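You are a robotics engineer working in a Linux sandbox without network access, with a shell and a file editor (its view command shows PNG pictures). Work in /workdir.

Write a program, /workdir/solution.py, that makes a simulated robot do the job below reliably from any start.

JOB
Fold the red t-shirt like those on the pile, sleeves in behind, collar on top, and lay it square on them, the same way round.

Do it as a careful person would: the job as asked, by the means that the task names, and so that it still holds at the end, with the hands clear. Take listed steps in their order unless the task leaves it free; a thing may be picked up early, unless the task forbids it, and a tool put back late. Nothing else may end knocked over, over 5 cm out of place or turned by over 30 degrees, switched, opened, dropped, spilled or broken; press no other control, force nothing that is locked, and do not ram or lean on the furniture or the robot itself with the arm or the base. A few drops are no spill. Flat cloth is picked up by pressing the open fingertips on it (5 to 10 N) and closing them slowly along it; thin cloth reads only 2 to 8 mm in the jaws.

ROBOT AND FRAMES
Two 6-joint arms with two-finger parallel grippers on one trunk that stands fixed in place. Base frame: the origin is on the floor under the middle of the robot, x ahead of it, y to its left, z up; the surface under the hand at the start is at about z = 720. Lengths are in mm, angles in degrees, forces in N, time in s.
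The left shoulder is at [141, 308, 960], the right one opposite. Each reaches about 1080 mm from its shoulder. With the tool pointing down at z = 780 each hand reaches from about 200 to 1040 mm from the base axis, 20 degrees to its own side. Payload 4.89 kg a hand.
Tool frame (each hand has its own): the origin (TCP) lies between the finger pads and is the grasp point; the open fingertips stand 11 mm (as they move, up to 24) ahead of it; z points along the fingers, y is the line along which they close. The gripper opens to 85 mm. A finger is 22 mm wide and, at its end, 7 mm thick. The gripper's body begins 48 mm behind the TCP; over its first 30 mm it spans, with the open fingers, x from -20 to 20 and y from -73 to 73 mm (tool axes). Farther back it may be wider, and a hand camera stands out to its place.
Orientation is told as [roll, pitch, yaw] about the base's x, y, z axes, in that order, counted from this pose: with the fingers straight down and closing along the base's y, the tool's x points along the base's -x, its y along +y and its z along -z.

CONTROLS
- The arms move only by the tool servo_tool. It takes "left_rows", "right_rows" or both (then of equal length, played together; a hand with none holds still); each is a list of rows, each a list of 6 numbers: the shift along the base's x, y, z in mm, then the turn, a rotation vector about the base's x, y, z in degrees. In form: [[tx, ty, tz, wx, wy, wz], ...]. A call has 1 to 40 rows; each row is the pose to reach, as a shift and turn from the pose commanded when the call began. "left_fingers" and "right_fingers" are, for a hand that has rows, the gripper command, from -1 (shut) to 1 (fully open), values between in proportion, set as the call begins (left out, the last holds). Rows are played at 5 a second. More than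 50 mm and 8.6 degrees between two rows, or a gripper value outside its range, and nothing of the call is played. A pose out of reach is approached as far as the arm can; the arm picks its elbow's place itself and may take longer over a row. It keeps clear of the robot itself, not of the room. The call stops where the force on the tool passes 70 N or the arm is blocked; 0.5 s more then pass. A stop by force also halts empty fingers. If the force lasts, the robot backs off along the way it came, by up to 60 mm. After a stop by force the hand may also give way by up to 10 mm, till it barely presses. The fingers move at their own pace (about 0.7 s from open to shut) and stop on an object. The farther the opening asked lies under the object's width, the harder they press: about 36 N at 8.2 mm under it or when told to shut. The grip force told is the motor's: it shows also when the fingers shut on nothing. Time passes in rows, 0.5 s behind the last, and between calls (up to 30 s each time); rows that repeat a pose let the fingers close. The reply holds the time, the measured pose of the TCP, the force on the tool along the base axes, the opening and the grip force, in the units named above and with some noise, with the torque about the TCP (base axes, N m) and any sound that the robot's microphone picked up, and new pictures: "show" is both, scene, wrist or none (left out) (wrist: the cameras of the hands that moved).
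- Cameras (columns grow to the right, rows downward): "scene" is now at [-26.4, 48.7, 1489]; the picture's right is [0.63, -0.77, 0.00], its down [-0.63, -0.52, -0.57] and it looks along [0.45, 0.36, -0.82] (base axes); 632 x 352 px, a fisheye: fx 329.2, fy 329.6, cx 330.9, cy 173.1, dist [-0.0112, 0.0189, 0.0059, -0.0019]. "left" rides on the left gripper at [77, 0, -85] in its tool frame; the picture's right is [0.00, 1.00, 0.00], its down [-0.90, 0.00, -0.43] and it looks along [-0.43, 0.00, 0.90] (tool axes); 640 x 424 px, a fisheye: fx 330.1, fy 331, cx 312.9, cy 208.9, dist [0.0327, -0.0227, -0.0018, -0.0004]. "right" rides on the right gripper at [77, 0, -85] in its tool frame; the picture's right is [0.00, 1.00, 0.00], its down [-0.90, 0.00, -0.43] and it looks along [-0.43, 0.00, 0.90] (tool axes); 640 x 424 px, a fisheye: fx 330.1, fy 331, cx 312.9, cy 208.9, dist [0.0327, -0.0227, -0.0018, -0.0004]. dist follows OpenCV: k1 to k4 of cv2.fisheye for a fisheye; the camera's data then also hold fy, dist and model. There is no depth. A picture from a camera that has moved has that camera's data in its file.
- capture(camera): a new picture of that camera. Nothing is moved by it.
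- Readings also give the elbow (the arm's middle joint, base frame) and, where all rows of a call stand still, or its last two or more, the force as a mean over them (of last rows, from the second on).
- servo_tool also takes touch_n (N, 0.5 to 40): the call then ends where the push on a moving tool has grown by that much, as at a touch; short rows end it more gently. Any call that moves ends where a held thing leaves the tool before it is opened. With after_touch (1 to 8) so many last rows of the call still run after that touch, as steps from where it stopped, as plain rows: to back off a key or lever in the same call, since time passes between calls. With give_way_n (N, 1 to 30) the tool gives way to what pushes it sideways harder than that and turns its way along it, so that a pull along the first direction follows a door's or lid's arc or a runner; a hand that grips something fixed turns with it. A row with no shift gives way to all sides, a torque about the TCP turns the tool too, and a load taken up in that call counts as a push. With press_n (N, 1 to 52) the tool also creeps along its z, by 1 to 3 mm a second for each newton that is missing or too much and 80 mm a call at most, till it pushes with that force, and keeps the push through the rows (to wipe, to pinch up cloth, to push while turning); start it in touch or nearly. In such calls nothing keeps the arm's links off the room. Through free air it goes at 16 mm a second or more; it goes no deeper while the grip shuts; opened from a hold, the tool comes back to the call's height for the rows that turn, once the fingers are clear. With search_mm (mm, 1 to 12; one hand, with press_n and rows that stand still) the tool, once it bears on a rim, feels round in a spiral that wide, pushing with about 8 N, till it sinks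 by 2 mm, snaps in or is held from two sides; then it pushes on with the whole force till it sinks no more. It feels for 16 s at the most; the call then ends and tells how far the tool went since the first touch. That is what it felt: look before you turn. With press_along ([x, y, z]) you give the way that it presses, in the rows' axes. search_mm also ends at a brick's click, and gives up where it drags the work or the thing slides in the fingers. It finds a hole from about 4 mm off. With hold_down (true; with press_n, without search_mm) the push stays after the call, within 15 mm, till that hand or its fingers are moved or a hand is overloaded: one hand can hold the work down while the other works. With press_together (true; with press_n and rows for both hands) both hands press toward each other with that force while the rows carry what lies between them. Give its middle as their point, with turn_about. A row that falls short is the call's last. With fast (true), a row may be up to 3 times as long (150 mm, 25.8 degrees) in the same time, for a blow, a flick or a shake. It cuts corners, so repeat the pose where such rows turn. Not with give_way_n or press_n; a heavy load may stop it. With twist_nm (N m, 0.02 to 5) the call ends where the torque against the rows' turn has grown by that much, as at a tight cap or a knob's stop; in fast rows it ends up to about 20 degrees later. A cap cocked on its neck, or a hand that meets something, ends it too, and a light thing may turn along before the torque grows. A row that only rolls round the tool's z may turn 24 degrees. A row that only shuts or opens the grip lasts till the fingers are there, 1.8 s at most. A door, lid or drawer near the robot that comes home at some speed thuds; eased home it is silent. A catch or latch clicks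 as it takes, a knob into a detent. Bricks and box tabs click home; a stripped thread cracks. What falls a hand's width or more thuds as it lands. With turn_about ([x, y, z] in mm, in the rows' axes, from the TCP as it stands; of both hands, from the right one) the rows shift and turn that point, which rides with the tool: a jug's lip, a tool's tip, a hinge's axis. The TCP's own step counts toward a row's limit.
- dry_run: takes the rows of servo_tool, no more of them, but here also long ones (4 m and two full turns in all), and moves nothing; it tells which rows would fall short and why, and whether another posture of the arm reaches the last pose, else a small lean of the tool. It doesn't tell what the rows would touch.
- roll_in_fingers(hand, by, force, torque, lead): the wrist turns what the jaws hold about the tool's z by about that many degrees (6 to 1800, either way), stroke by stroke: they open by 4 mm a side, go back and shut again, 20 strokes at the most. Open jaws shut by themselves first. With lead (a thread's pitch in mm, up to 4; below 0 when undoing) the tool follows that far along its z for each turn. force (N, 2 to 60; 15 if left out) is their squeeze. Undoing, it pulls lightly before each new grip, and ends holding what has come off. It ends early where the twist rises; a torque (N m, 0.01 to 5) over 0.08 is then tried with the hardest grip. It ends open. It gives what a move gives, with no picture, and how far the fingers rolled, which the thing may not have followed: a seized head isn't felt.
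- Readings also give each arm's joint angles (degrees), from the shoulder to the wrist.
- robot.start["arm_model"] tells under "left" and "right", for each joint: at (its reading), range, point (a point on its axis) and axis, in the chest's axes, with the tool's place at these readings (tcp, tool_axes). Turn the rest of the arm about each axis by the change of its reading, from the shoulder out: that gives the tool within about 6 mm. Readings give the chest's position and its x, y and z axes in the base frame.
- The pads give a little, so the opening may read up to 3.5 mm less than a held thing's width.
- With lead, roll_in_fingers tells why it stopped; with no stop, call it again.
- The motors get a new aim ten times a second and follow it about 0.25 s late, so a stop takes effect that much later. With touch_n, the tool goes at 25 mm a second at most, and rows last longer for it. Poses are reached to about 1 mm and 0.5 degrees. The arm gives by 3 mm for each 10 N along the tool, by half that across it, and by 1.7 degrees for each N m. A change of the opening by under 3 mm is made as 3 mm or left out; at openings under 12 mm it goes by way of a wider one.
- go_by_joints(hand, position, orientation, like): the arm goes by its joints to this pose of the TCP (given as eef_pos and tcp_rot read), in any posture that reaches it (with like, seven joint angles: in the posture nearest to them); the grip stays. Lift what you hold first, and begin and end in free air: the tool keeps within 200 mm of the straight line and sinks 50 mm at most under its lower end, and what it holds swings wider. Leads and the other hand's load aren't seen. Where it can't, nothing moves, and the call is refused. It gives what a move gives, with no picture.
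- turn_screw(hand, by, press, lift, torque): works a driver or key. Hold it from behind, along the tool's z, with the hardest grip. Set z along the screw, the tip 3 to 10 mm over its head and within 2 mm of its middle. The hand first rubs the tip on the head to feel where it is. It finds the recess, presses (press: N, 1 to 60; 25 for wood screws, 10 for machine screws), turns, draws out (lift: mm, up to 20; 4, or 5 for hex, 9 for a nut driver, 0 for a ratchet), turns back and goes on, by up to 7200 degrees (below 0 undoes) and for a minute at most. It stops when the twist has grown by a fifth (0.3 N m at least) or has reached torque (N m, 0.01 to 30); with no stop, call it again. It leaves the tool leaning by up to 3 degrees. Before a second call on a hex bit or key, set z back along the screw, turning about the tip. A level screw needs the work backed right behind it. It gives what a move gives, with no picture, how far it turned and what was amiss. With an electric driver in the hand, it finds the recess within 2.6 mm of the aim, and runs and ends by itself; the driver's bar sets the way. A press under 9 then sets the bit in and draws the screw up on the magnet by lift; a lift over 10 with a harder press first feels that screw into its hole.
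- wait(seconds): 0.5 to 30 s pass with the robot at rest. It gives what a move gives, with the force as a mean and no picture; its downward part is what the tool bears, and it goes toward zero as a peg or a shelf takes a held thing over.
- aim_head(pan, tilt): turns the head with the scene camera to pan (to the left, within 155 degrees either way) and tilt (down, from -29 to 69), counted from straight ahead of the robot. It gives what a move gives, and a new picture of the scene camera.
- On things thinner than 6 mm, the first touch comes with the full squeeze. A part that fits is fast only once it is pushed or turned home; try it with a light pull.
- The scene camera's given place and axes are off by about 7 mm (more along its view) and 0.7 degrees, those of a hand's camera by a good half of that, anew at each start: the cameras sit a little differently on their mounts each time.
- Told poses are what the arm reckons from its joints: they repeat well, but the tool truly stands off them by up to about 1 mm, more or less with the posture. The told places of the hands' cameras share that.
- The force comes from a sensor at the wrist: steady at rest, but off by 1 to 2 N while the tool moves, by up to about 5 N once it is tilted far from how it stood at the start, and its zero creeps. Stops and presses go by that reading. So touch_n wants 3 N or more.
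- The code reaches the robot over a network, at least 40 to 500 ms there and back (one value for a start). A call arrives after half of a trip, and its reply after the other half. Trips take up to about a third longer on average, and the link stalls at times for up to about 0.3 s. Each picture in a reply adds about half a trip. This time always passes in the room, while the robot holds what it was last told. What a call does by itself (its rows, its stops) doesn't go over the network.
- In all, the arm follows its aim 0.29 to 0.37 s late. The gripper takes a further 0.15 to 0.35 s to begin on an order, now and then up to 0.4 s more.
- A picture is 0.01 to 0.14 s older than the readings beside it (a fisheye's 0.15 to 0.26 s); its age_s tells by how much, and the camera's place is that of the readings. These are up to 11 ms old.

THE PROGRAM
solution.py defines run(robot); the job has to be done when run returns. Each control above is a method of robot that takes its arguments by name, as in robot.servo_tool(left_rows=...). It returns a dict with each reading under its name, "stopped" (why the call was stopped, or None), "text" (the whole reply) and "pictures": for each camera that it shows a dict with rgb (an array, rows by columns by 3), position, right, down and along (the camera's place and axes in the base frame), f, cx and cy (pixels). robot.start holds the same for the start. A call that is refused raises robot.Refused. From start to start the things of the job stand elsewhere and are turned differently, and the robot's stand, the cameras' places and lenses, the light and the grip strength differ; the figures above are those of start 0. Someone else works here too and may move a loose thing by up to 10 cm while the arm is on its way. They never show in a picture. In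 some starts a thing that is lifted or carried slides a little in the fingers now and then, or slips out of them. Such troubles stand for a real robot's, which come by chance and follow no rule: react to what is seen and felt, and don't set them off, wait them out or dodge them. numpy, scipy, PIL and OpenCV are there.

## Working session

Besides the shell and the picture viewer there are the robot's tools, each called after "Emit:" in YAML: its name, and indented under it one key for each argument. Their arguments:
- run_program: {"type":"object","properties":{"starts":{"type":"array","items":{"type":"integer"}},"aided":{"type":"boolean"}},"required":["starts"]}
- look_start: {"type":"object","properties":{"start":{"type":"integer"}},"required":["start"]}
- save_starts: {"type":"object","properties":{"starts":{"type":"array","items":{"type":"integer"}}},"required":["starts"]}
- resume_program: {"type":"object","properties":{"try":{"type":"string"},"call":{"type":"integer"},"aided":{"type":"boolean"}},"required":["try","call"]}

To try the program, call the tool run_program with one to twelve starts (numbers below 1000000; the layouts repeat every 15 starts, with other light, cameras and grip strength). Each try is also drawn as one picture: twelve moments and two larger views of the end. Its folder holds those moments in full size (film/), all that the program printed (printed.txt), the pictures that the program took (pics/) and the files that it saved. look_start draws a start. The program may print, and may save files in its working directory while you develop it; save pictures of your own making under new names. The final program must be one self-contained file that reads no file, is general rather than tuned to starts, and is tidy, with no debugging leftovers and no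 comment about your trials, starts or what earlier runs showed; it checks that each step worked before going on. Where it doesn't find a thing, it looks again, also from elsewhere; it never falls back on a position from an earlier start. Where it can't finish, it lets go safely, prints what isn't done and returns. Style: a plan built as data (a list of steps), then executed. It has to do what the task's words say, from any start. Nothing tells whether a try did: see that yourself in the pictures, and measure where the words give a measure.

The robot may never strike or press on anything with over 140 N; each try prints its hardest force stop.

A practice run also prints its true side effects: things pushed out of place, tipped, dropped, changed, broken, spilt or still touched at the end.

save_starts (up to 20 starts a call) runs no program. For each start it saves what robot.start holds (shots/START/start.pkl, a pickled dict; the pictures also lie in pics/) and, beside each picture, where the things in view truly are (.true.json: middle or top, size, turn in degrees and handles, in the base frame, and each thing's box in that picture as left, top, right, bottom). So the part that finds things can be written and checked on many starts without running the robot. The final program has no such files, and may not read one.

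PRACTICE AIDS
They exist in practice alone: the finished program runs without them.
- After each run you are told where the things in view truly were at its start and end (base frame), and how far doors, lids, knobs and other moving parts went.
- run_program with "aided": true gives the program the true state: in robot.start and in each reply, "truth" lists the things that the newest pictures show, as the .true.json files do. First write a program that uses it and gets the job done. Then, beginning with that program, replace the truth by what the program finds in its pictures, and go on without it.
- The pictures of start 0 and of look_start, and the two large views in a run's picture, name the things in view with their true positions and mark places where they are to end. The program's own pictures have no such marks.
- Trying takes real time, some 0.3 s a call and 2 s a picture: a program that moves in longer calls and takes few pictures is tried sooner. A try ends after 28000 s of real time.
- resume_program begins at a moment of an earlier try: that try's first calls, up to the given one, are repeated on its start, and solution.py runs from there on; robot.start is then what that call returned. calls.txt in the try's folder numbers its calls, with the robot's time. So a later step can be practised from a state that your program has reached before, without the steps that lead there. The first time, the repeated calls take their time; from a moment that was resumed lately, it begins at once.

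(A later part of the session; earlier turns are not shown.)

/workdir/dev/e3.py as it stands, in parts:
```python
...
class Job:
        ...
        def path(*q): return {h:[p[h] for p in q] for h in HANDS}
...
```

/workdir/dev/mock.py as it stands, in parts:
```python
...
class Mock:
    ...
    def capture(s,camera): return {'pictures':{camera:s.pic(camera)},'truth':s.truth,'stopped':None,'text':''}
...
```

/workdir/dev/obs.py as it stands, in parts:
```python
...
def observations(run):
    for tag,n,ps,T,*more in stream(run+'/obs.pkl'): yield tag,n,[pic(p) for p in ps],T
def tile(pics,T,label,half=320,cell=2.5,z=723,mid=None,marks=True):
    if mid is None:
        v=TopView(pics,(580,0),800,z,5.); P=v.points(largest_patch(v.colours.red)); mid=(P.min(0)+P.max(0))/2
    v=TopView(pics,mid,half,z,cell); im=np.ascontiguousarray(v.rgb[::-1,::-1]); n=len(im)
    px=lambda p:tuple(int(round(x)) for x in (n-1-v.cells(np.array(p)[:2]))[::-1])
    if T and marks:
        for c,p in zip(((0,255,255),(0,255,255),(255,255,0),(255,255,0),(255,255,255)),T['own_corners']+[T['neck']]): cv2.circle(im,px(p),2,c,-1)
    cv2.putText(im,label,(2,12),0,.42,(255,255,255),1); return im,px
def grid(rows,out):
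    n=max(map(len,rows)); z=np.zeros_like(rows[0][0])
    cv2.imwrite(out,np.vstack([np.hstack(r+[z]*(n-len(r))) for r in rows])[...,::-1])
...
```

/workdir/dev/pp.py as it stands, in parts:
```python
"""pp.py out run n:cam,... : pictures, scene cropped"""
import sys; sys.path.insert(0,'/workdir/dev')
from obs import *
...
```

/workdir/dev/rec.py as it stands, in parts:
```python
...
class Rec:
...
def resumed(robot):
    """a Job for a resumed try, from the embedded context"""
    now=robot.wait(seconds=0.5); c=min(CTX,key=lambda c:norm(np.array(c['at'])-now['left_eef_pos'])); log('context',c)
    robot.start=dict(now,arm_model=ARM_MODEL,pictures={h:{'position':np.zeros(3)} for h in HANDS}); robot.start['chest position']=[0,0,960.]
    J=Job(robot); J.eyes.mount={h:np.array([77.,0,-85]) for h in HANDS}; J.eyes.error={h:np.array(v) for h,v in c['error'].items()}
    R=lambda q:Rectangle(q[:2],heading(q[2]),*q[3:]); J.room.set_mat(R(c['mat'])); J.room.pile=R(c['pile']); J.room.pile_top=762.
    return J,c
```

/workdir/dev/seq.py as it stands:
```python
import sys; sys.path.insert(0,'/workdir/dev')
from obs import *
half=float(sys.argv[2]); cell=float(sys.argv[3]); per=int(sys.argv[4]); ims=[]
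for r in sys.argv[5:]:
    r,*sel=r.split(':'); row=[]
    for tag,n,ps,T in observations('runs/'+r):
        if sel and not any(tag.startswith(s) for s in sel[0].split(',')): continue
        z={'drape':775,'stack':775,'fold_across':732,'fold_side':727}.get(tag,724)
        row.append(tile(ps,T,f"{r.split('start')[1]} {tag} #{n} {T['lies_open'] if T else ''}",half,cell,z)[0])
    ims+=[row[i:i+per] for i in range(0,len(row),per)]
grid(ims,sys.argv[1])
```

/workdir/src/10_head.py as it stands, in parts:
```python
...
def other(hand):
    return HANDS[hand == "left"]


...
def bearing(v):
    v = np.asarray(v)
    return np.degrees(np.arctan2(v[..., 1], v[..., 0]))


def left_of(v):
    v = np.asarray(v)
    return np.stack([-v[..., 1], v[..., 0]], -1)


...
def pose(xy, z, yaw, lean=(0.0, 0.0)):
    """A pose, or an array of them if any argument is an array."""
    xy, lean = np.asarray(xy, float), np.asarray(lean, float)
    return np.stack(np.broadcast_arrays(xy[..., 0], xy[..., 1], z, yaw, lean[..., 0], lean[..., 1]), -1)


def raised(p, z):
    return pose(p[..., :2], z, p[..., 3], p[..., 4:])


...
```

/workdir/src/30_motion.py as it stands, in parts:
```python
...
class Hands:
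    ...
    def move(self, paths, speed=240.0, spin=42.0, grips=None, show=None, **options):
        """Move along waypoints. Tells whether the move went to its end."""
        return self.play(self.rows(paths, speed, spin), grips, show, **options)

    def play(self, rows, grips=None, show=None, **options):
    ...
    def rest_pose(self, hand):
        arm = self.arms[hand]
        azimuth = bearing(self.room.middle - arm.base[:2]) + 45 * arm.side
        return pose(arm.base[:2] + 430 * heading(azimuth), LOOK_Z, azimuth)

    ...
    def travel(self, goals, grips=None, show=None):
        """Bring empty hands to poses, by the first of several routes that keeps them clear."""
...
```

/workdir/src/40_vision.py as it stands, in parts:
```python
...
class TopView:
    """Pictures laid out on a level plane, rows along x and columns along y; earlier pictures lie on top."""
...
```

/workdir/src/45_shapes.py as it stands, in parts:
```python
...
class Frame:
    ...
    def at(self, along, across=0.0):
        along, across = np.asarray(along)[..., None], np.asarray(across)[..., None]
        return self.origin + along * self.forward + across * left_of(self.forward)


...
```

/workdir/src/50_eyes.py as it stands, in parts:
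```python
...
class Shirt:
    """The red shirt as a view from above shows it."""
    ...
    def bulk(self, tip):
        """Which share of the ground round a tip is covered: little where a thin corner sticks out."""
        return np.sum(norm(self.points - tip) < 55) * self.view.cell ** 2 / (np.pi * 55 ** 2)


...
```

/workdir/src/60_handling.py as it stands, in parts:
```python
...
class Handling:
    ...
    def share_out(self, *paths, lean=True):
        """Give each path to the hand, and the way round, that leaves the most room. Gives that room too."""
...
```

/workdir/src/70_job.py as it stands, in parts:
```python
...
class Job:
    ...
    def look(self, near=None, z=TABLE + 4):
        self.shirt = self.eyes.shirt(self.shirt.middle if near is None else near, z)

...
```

View /workdir/view/a.png

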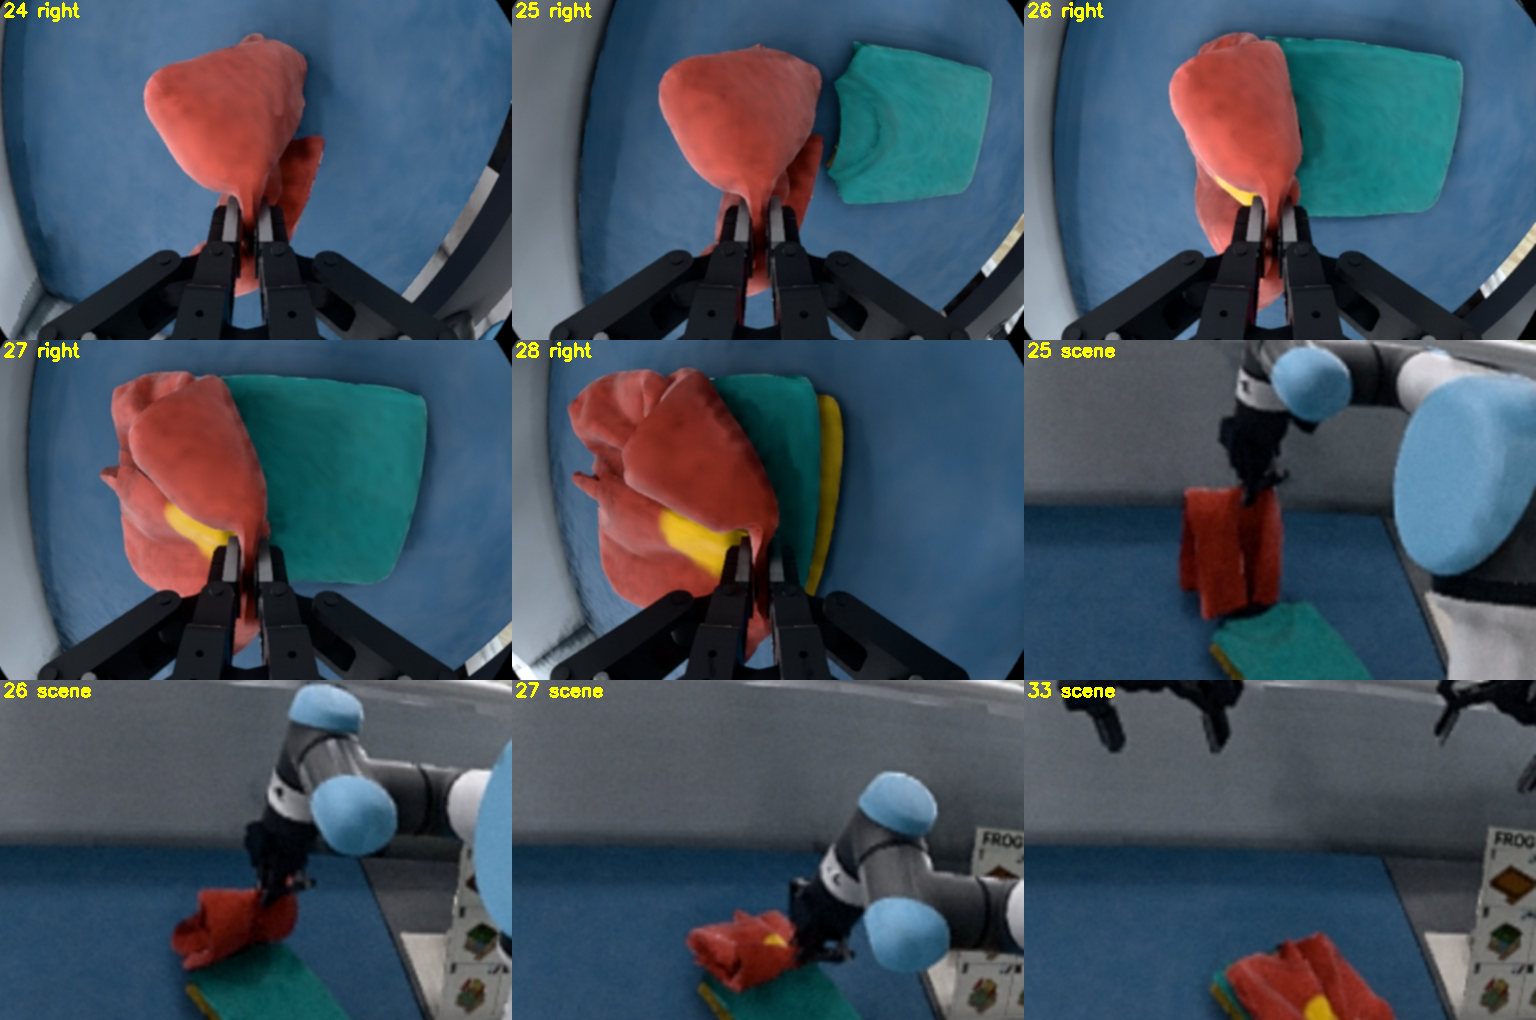

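```bash
cd /workdir && cat > dev/x4.py <<'E'
VAR=dict()
def stretch(J,xy,forward,first=45,force=9):
    H,hands=J.handling,J.hands
    given,clear=H.share_out(pose([xy],762+40,bearing(forward))); (h,(p,)),=given.items()
    hands.travel({h:raised(p,880),other(h):hands.rest_pose(other(h))},grips={h:first})
    hands.move({h:[raised(p,830)]},show='wrist'); hands.move({h:[raised(p,775)]},speed=25,touch_n=4)
    for w in np.arange(first,86,10):
        hands.play({h:np.array([hands.at[h]]*3)},grips={h:float(w)},press_n=force,show='wrist')
    hands.move({h:[raised(hands.at[h],880)]},speed=120)
def run(robot):
    robot=Rec(robot); J,c=resumed(robot); VAR.update(c['var']); P=J.room.pile
    J.look(np.array(c['near']),z=780)
    stretch(J,np.array([673,-281.])-25*P.forward-6*left_of(P.forward),P.forward); J.look(P.origin,z=780)
    stretch(J,np.array([673,-281.])-70*P.forward-6*left_of(P.forward),P.forward); J.look(P.origin,z=780); robot.capture(camera='scene')
    print('done',robot.t)
E
python3 dev/build.py dev/x4.py "011_start13:32" && python3 dev/mock.py 13:0; tail -2 runs/011_start13/calls.txt
```

```text
start 13:0
done 39.5
147 295.9 s capture
148 296.2 s capture
```

Emit:
resume_program:
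  try: "011_start13"
  call: 148
  aided: true

```text
start 13: the program ran to its end; ended at 344 s after 29 calls; force stops 0; side effects: none; picture: runs/013_start13/film.png
truly, at the start (base frame, mm): red t-shirt middle [600.0, 145.0, 746.0], its own corners (two of the hem, then the upper outer ends) [[619.0, 140.0, 721.0], [578.0, 193.0, 721.0], [551.0, 226.0, 725.0], [675.0, 80.0, 721.0]], the middle of its top edge [585.0, 259.0, 721.0], 24% lying open; folded teal t-shirt middle [605.0, -297.0, 751.0], turned -66.0 degrees; folded yellow t-shirt middle [602.0, -296.0, 730.0], turned -68.0 degrees
truly, at the end (base frame, mm): red t-shirt middle [584.0, -310.0, 775.0], its own corners (two of the hem, then the upper outer ends) [[651.0, -229.0, 768.0], [702.0, -326.0, 775.0], [663.0, -286.0, 775.0], [631.0, -282.0, 775.0]], the middle of its top edge [672.0, -268.0, 778.0], 29% lying open
done 343.3
```

```bash
cd /workdir; python3 dev/seq.py view/a.png 200 0.9 3 013_start13; grep -v CTX runs/013_start13/log.txt | cut -c1-250
```

```text
#1 [2] t=297.4 n=0 seconds=0.5 
context {'at': [500.0, -59.0, 1220.0], 'error': {'left': [-1.45, 0.68], 'right': [4.36, 0.03]}, 'mat': [591.0, 42.0, 89.87, 1196.0, 797.0], 'pile': [605.0, -297.0, 24.0, 216, 175], 'near': [582.0, -310.0], 'var': {}}
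#2 [4] t=298.7 n=3 left=1.0 right=1.0  |l 486 -71 1220.4 r -17 -8 -27 F -1 -0 -1 w85.2 |r 490 -377 1220.1 r 12 6 -28 F 0 -0 0 w84.7
OBS start 4 [ 582. -311.] area 37520.0 print 4520.0 {'centre': [583.0, -308.0, 777.0], 'top_z': 807.0, 'own_corners': [[656.0, -239.0, 772.0], [695.0, -313.0, 775.0], [658.0, -282.0, 791.0], [630.0, -285.0, 782.0]], 'lies_open': 0.27, 'neck': [673.0,
#5 [13] t=303.2 n=10 right=0.06  |l 484 492 1219.7 r -0 0 9 F -1 -1 -1 w85.2 |r 653 -296 879.8 r 0 0 24 F 0 -0 -0 w44.9
#6 [16] t=304.3 n=2 show=wrist  |r 653 -296 830.1 r 0 0 24 F 0 -0 1 w44.9
#7 [39] t=307.1 n=11 touch_n=4 touch |r 653 -296 791.9 r 0 0 24 F 0 -0 3 w45.1
#8 [57] t=308.4 n=3 press_n=9 show=wrist right=0.06  |r 653 -296 790.9 r 0 0 24 F -1 -1 8 w45.6
#9 [79] t=310.2 n=3 press_n=9 show=wrist right=0.29  |r 653 -296 788.5 r 0 -0 24 F -1 -0 8 w55.9
#10 [101] t=312.0 n=3 press_n=9 show=wrist right=0.53  |r 653 -296 785.9 r 0 -0 24 F -1 -0 7 w66.5
#11 [122] t=313.8 n=3 press_n=9 show=wrist right=0.76  |r 653 -296 782.9 r 0 -0 24 F 0 -1 7 w76.3
#12 [142] t=315.6 n=3 press_n=9 show=wrist right=1.0  |r 653 -296 779.7 r 0 -0 24 F 0 -0 5 w86.4
#13 [153] t=317.6 n=5   |r 652 -296 877.7 r 0 -0 24 F 0 -0 -1 w85.2
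#14 [157] t=321.1 n=10 left=1.0 right=1.0  |l 500 -59 1220.3 r -17 -8 -25 F -1 -0 -1 w85.2 |r 515 -368 1217.6 r 12 6 -26 F -0 -0 -0 w85.2
OBS start 16 [ 582. -306.] area 39564.0 print 5416.0 {'centre': [583.0, -308.0, 775.0], 'top_z': 805.0, 'own_corners': [[651.0, -229.0, 769.0], [701.0, -324.0, 774.0], [662.0, -284.0, 777.0], [629.0, -279.0, 773.0]], 'lies_open': 0.28, 'neck': [670.0
#17 [165] t=325.0 n=10 right=0.06  |l 484 492 1220.0 r -0 0 9 F -1 -1 -0 w85.2 |r 610 -315 878.0 r 0 0 24 F 0 -0 -0 w45.1
#18 [168] t=326.1 n=2 show=wrist  |r 611 -315 828.6 r 0 0 24 F 0 -0 1 w45.1
#19 [185] t=328.8 n=11 touch_n=4 touch |r 611 -315 792.0 r 0 0 24 F 0 -1 2 w45.1
#20 [201] t=330.2 n=3 press_n=9 show=wrist right=0.06  |r 611 -315 790.6 r 0 0 24 F -0 -1 7 w45.6
#21 [227] t=332.7 n=3 press_n=9 show=wrist right=0.29  |r 611 -315 788.3 r 0 -0 24 F 0 0 8 w56.4
#22 [246] t=334.5 n=3 press_n=9 show=wrist right=0.53  |r 611 -315 786.0 r 0 0 24 F 0 -1 7 w66.5
#23 [262] t=336.1 n=3 press_n=9 show=wrist right=0.76  |r 611 -315 782.8 r 0 -0 24 F -0 -0 7 w76.8
#24 [281] t=337.9 n=3 press_n=9 show=wrist right=1.0  |r 610 -315 779.4 r 0 -0 24 F -1 0 5 w86.4
#25 [295] t=339.7 n=5   |r 611 -315 878.3 r 0 -0 24 F 0 -1 -0 w84.7
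#26 [299] t=343.3 n=10 left=1.0 right=1.0  |l 500 -59 1219.8 r -17 -8 -26 F -1 -1 -1 w85.2 |r 516 -367 1218.1 r 11 6 -26 F 0 -1 -0 w84.7
OBS start 28 [ 583. -306.] area 39952.0 print 5504.0 {'centre': [584.0, -310.0, 775.0], 'top_z': 804.0, 'own_corners': [[651.0, -229.0, 768.0], [702.0, -326.0, 775.0], [663.0, -286.0, 775.0], [631.0, -282.0, 775.0]], 'lies_open': 0.29, 'neck': [672.0
```

View /workdir/view/a.png

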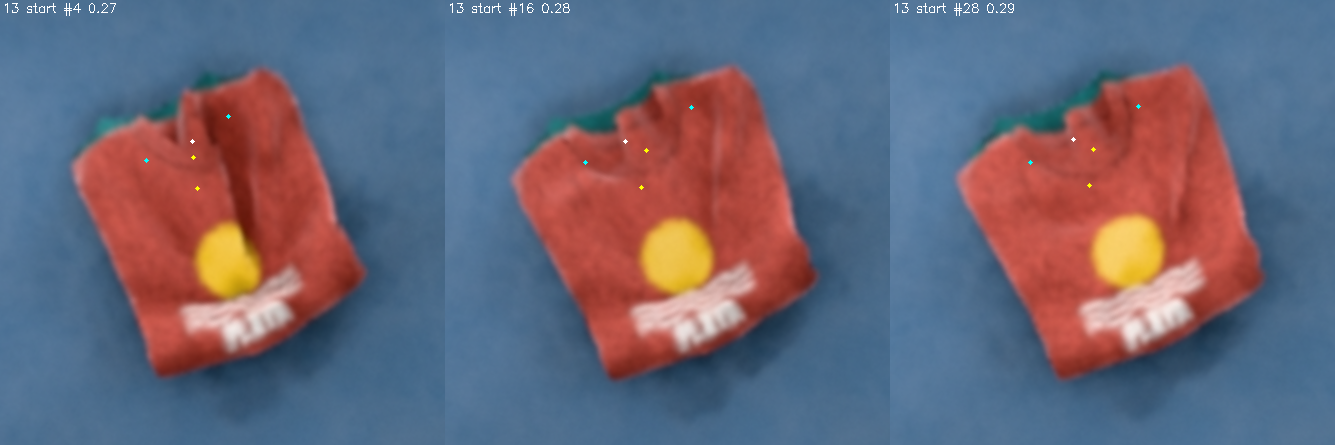

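```bash
cd /workdir && cat dev/e3.py | sed -n 1,154p | cut -c1-220 | head -120; python3 dev/obs.py view/a.png runs/005_start{0,1,3,4,5,6}; python3 dev/obs.py view/b.png runs/005_start{7,9,10,12,13,14}
```

```text
def other(hand): return HANDS[hand == "left"]

class Job:
    def __init__(s, robot):
        s.robot=robot; s.hands=Hands(robot); s.room=s.hands.room; s.arms=s.hands.arms; s.eyes=Eyes(s.hands)
        s.floor=dict.fromkeys(HANDS,TABLE)
    def survey(s):
        start=s.robot.start
        pics=[Picture(start['pictures'][h],s.hands.at[h]) for h in HANDS]+[Picture(start['pictures']['scene'])]
        v=TopView(pics,(600,0),800,TABLE,4.0)
        s.shirt=v.points(largest_patch(is_red(v.rgb))).mean(0)
        s.room.middle=s.shirt
        s.hands.move({h:[s.arms[h].leaning_to_reach(raised(s.hands.at[h],1150))] for h in HANDS})
        s.hands.travel({h:s.hands.rest_pose(h) for h in HANDS})
        pics=[s.eyes.picture(h) for h in HANDS]
        back={h:s.hands.rest_pose(h) for h in HANDS}
        for p in back.values(): p[4:]=-35*heading(p[3]); p[2]-=60
        s.hands.travel(back); pics+=[s.eyes.picture(h) for h in HANDS]
        pics=s.eyes.look(s.shirt)+pics
        mat=0
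        for p in pics:
            v=TopView([p],s.shirt,1000,TABLE,4.0); mat=mat|is_mat(v.rgb)
        mat[:max(0,int(v.cells((150,0))[0]))]=0
        corners=rectangle_round(v.points(largest_patch(mat>0,3))); s.room.set_mat(corners); log('mat',corners.round().tolist())
        for h in HANDS: s.eyes.calibrate(h,s.shirt)
        log('cal',s.eyes.error)
        t=[t for t in s.robot.capture(camera='right')['truth']+start['truth'] if 'teal' in t['name']][0]
        s.room.pile=Rectangle(np.array(t['centre'][:2]),heading(t['yaw']+90),229,189,762)
    def observe(s,tag):
        s.robot.tag=tag
        for _ in range(2):
            pics=s.eyes.look(s.shirt)
            v=TopView(pics,s.shirt,480,TABLE+3,2.0)
            m=ndimage.binary_fill_holes(largest_patch(is_red(v.rgb)))
            P=v.points(m); c=(P.min(0)+P.max(0))/2; moved=norm(c-s.shirt); s.shirt=c
            if moved<70: break
        s.view,s.mask,s.ring=v,m,v.outline(m)
        log('obs',tag,c.round(),'area',len(P)*4,s.robot.truth)
        pickle.dump((tag,s.robot.n,[vars(p) for p in pics],s.robot.truth),s.obs); s.obs.flush()
    def tip(s,direction,inset=18):
        tip=s.ring[np.argmax(s.ring@direction)]; return s.inset(tip,inset)
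    def inset(s,tip,inset):
        P=s.view.points(s.mask); out=unit(tip-P[norm(P-tip)<45].mean(0))
        return tip-inset*out,out
    def pinch_poses(s,hand,xy,yaw):
        az=s.arms[hand].azimuth(xy); y=az+wrap(yaw-az,180)
        return [pose(xy,TABLE+24,q) for q in (y,y-180*np.sign(y-az))]
    def pinch(s,poses,width,thin):
        H=s.hands; s.robot.tag+='>'
        goals={h:raised(poses[h],800) if h in poses else H.rest_pose(h) for h in HANDS}
        H.travel(goals,grips=dict.fromkeys(poses,width))
        low={h:raised(p,TABLE+fingertip_reach(width)+(1.0 if thin else -4)) for h,p in poses.items()}
        if thin: H.move({h:[raised(p,p[2]+10),p,p] for h,p in low.items()},speed=100)
        else:
            H.move({h:[raised(p,p[2]+32)] for h,p in low.items()})
            for h,p in low.items(): H.move({h:[p]},speed=25,touch_n=6)
        H.grip(dict.fromkeys(poses,0.0))
    def let_go(s,hands,d,width=45):
        H=s.hands; sweep=np.r_[40*d,0,0,0,0]
        H.move({h:[H.at[h]]*4+[H.at[h]+sweep,raised(H.at[h]+sweep,HOVER_Z)] for h in hands},grips=dict.fromkeys(hands,width),speed=160)
    def lay_out(s,xy,out,prefer=None):
        H,room=s.hands,s.room
        end,ang=room.places(); d=heading(ang); best=None
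        cloth=np.min([room.for_cloth(end-k*d)-m for k,m in ((0,60),(150,120),(300,140),(450,120),(580,50))],0)
        ok=cloth>-30; end,ang,d,cloth=end[ok],ang[ok],d[ok],cloth[ok]
        for h in HANDS:
            arm=s.arms[h]
            for p in s.pinch_poses(h,xy,bearing(out)):
                r0=room.for_hands({h:p})
                yaw=arm.azimuth(end); yaw=yaw+wrap(ang-yaw,180)
                e=pose(end,TABLE+32,yaw); st=arm.leaning_to_reach(pose(end-540*d,TABLE+540,yaw))
                both=np.minimum.reduce([room.for_hands({k:pose(q,TABLE+24,s.arms[k].azimuth(q))}) for k,q in ((h,end),(other(h),end-430*d))])
                score=np.minimum.reduce([np.minimum(cloth,40),np.minimum(both,40),np.minimum(room.for_hands({h:e}),40),np.minimum(room.for_hands({h:st})+30,40),np.full(len(end),min(r0,40))])-0.02*norm(end-540*d-xy)-0.03*
                i=np.argmax(score)
                if best is None or score[i]>best[0]: best=score[i],h,p,st[i],e[i],d[i]
        sc,h,p,st,e,d=best; log('lay_out',round(sc),h,p.round(),st.round(),e.round())
        s.pinch({h:p},45,False)
        a=H.at[h]; low=e+np.r_[-70*d,18,0,0,0]
        up=H.swing(h,raised(a,900),st,0); mid=s.arms[h].leaning_to_reach(st+np.outer(np.linspace(0,1,5)[1:],low-st))
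        H.move({h:np.vstack([up,st,st,mid,e])})
        s.let_go([h],d); s.shirt=e[:2]-220*d; return d
    def spread(s,pts,yaws,width,thin,flip=None,span=470,depth=380,shake=False):
        H,room=s.hands,s.room; best=None
        for order in ((0,1),(1,0)):
            for pl,pr in itertools.product(*[s.pinch_poses(h,pts[i],yaws[i]) for h,i in zip(HANDS,order)]):
                poses={'left':pl,'right':pr}; u0=bearing(pl[:2]-pr[:2])
                r=min(room.for_hands(poses),40)-0.1*abs(u0-90)-0.03*sum(abs(p[3]-u0+90) for p in (pl,pr))
                if best is None or r>best[0]: best=r,poses,u0
        r,poses,u0=best; log('spread pinch room',round(r),poses)
        if room.for_hands(poses)<-8: return False
        mid0=(poses['left'][:2]+poses['right'][:2])/2; gap=norm(poses['left'][:2]-poses['right'][:2])
        trailing=np.sign(dot(s.view.points(s.mask).mean(0)-mid0,heading(u0-90)))
        end,ang=room.places(); ok=(ang>10)&(ang<170); end,ang=end[ok],ang[ok]; best=None
        run=depth+70
        for sg in ((1,-1) if flip is None else (trailing*(1 if flip else -1),)):
            u=heading(ang); d=sg*heading(ang-90)
            cloth=np.min([room.for_cloth(end-k*d+m*u) for k in (0,depth/2,depth) for m in (-230,0,230)]+[room.for_cloth(end-run*d+m*u) for m in(-150,0,150)],0)
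            ok=cloth>-40; E,A,u,d,cloth=end[ok],ang[ok],u[ok],d[ok],cloth[ok]
            def pair(c,z,w,lean=False):
                q={h:pose(c+s.arms[h].side*u*w/2,z,poses[h][3]+A-u0) for h in HANDS}
                return {h:s.arms[h].leaning_to_reach(p) for h,p in q.items()} if lean else q
            st=pair(E-run*d,TABLE+depth+60,min(gap,span),True)
            sc=np.minimum.reduce([np.minimum(cloth,40),np.minimum(room.for_hands(pair(E+40*d,TABLE+24,span)),40),np.minimum(room.for_hands(st)+30,40),np.minimum(room.for_hands(pair(E-run*d,TABLE+depth+60,span,True))+30,4
            i=np.argmax(sc)
            if best is None or sc[i]>best[0]: best=sc[i],E[i],A[i],d[i]
        sc,E,A,d=best; log('spread',round(sc),E,A,d,'gap',gap)
        def pair(c,z,w,a=A): return {h:s.arms[h].leaning_to_reach(pose(c+s.arms[h].side*heading(a)*w/2,z,poses[h][3]+a-u0)) for h in HANDS}
        def path(*q): return {h:[p[h] for p in q] for h in HANDS}
        s.pinch(poses,width,thin)
        S=E-run*d; top=TABLE+depth+60; w=gap-10
        H.move(path(pair(mid0,850,w,u0),*[pair(mid0+(S-mid0)*k,850+(top-850)*min(1,1.4*k),w,u0+(A-u0)*k) for k in (.25,.5,.75,1)]))
        H.move({h:[H.at[h]+np.r_[s.arms[h].side*heading(A)*(span+50-w)/2,0,0,0,0]] for h in HANDS},speed=50,touch_n=3.5)
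        w=norm(H.at['left'][:2]-H.at['right'][:2])-14; log('stretched',w)
        if shake:
            hi,lo=pair(S,top+50,w),pair(S,top-30,w)
            H.move(path(pair(S,top,w),*[hi,hi,lo,lo]*2,hi,hi,pair(S,top,w)),speed=700,fast=True,show='scene')
        low=E-60*d
        H.move(path(pair(S,top,w),*[pair(S+(low-S)*k,top+(TABLE+50-top)*k,w) for k in (.25,.5,.75,1)],pair(E,TABLE+29,w)),speed=220)
        s.let_go(HANDS,d); s.shirt=E-d*depth/2.3; return True
```

View /workdir/view/a.png

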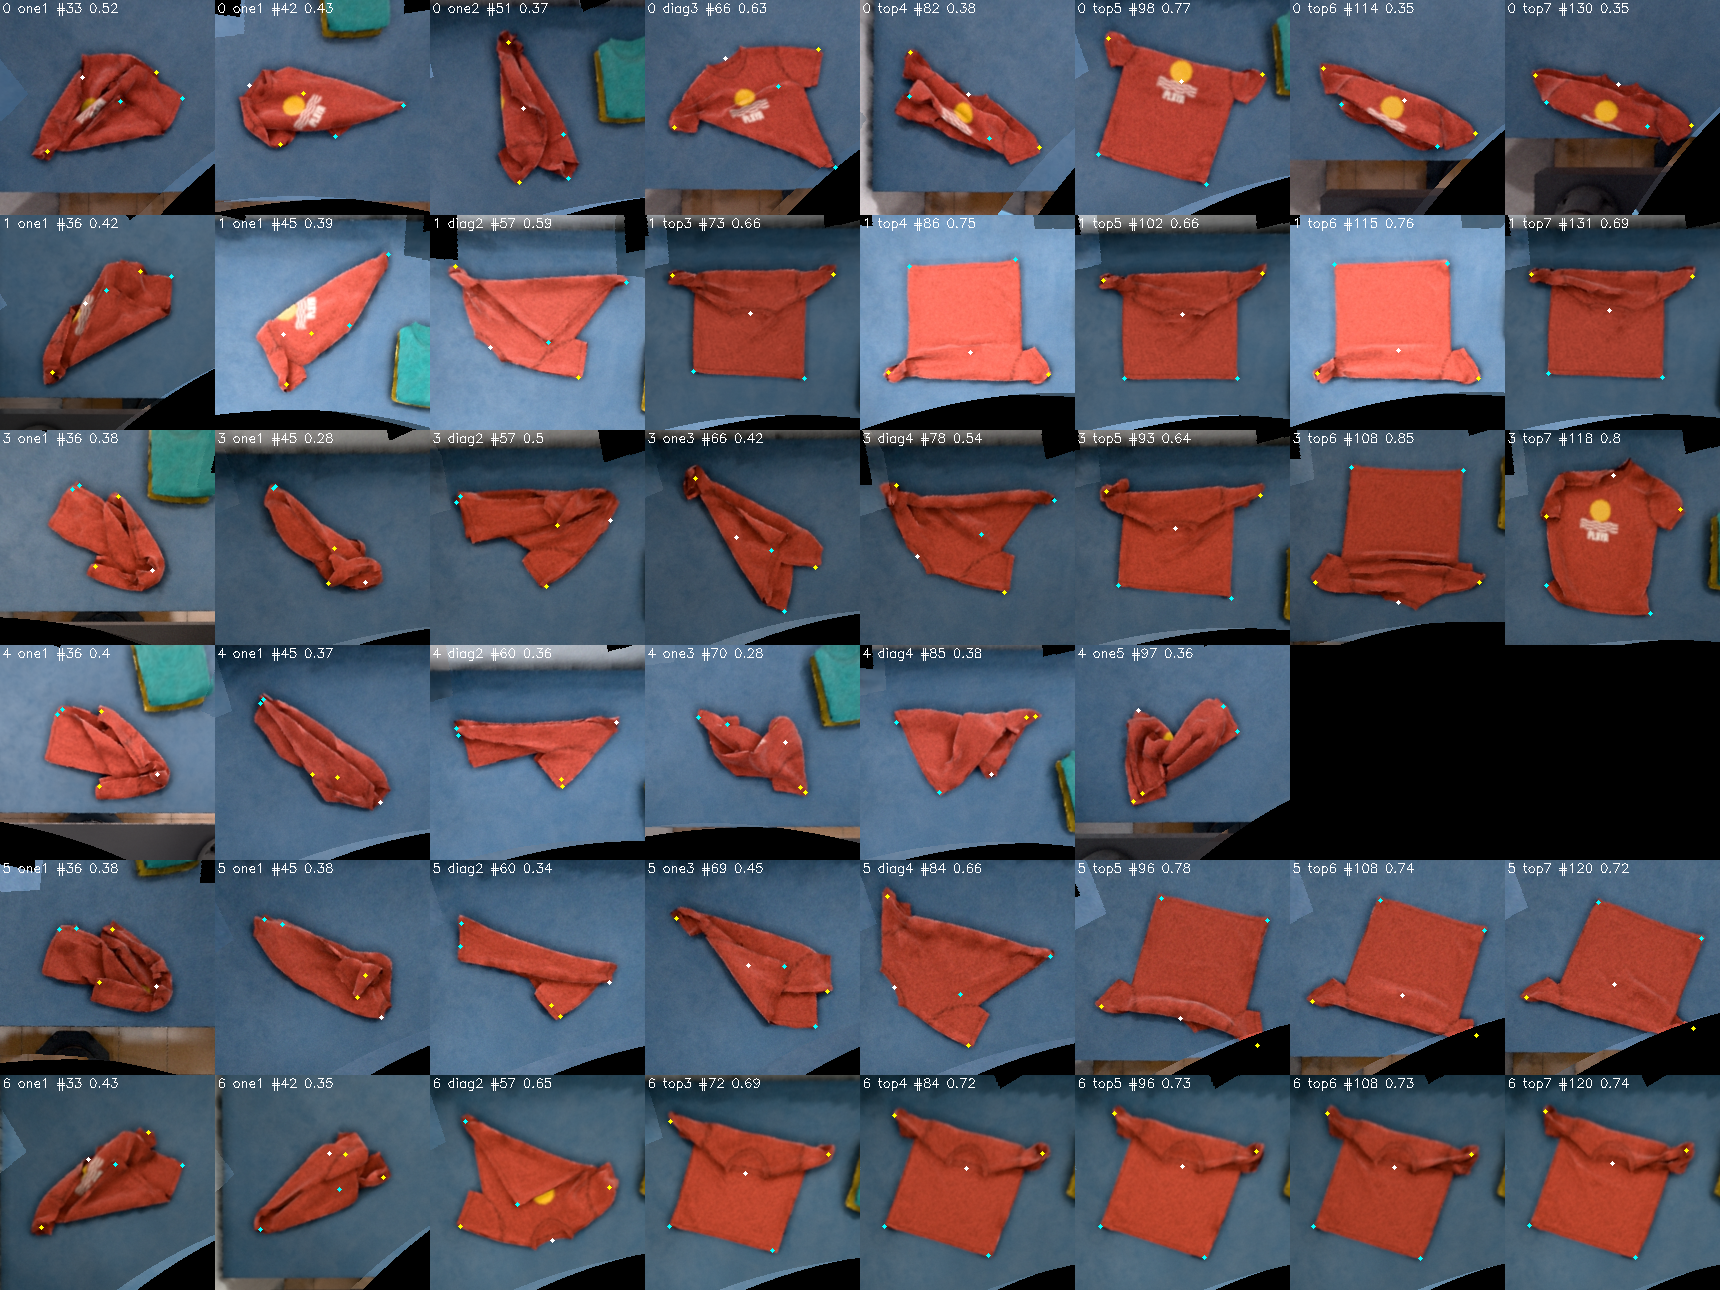

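View /workdir/view/b.png

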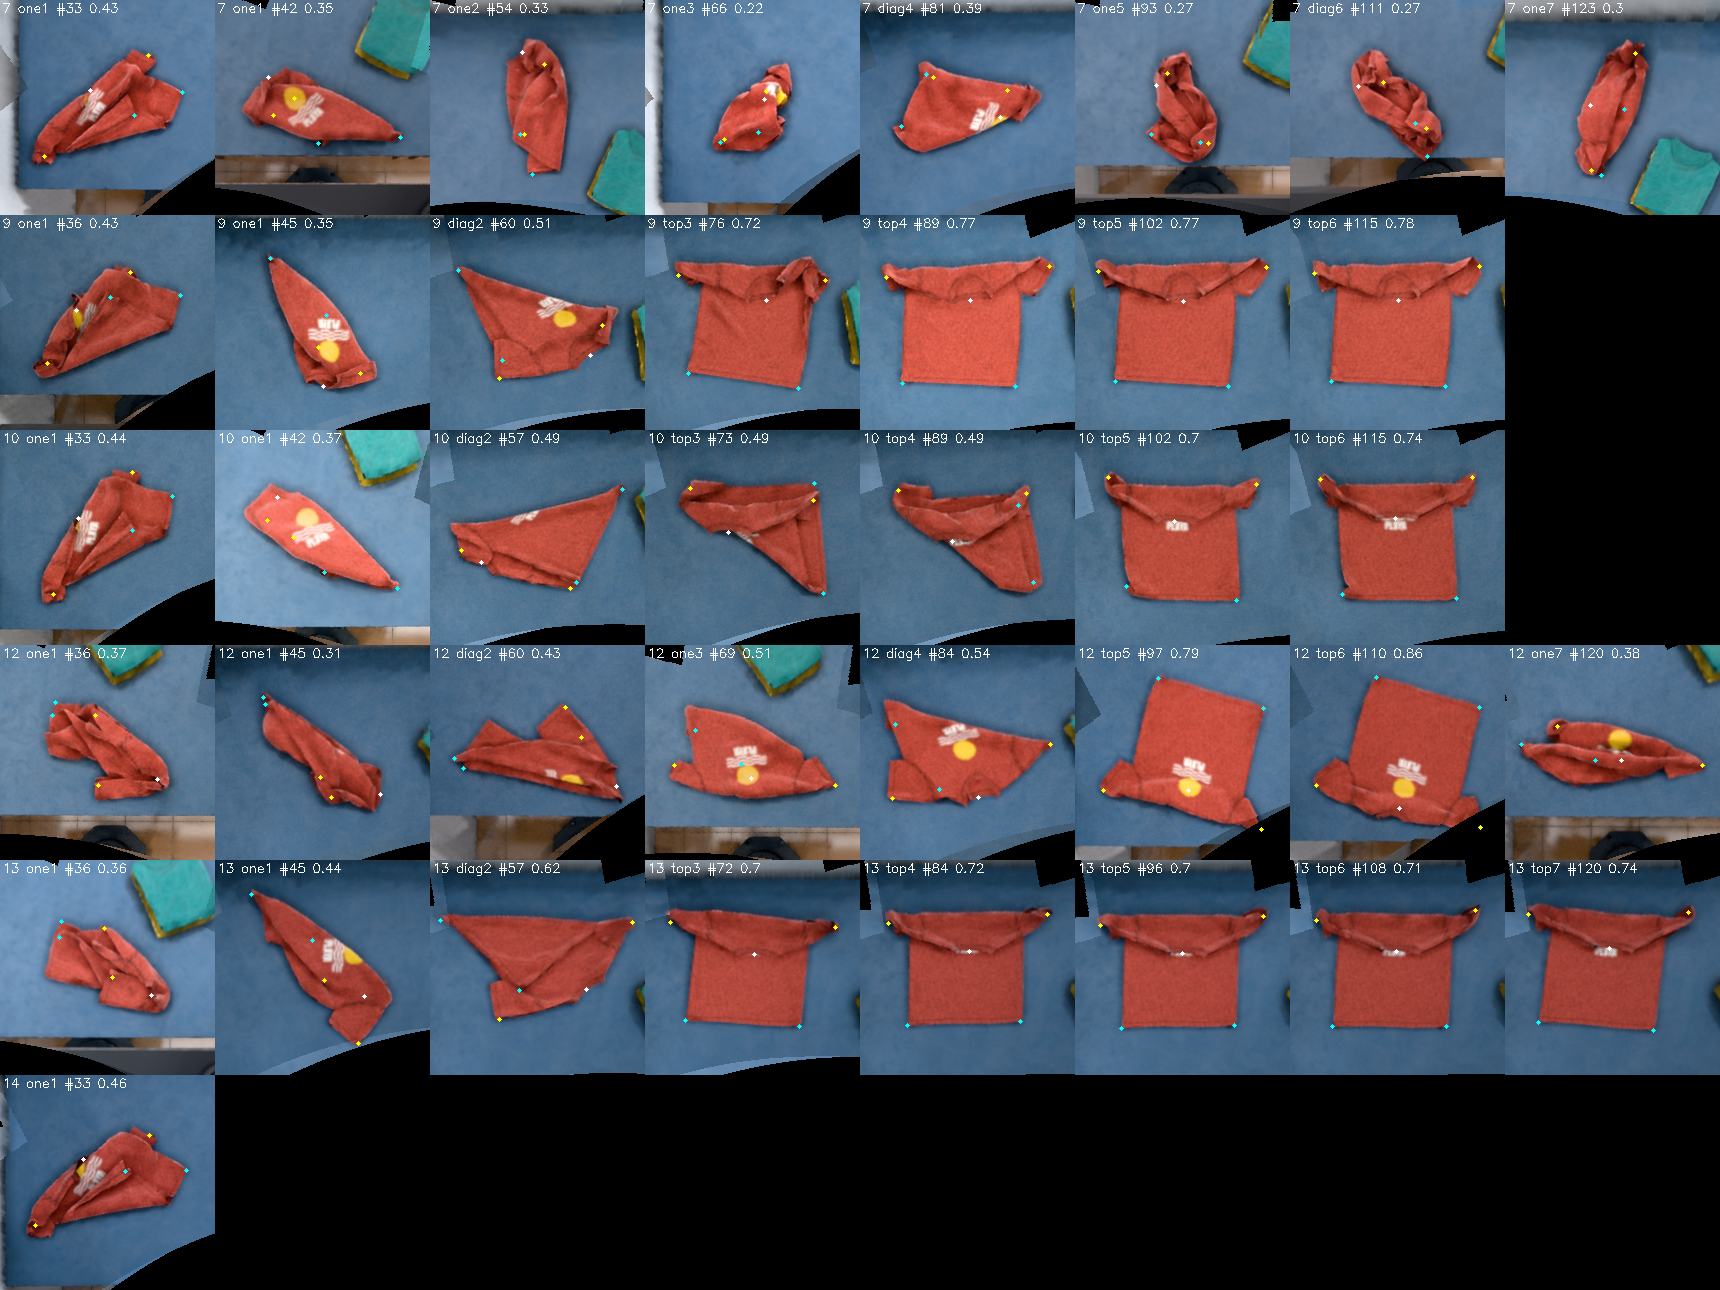

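```bash
cd /workdir && cat > dev/p3.py <<'E'
import sys; sys.path.insert(0,'/workdir/dev')
from obs import *
ims=[]
for r in (0,1,3,4,5,6,7,9,10,12,13,14):
    for tag,n,ps,T in observations(f'runs/005_start{r}'):
        if tag!='heap': continue
        im,px=tile(ps,T,f'{r}',170,.9)
        S=Shirt(TopView(ps,T['centre'][:2],480,724,2.)); O=S.outline
        for i in O.corners:
            p=O.ring[i]; cv2.circle(im,px(p),3,(0,255,0),1); cv2.putText(im,f'{S.bulk(p):.2f} {O.turn[i]:.0f}',px(p),0,.4,(255,255,255),1)
        ims.append(im); break
grid([ims[:4],ims[4:8],ims[8:]],'view/a.png')
E
python3 dev/p3.py
```

```text
(no output)
```

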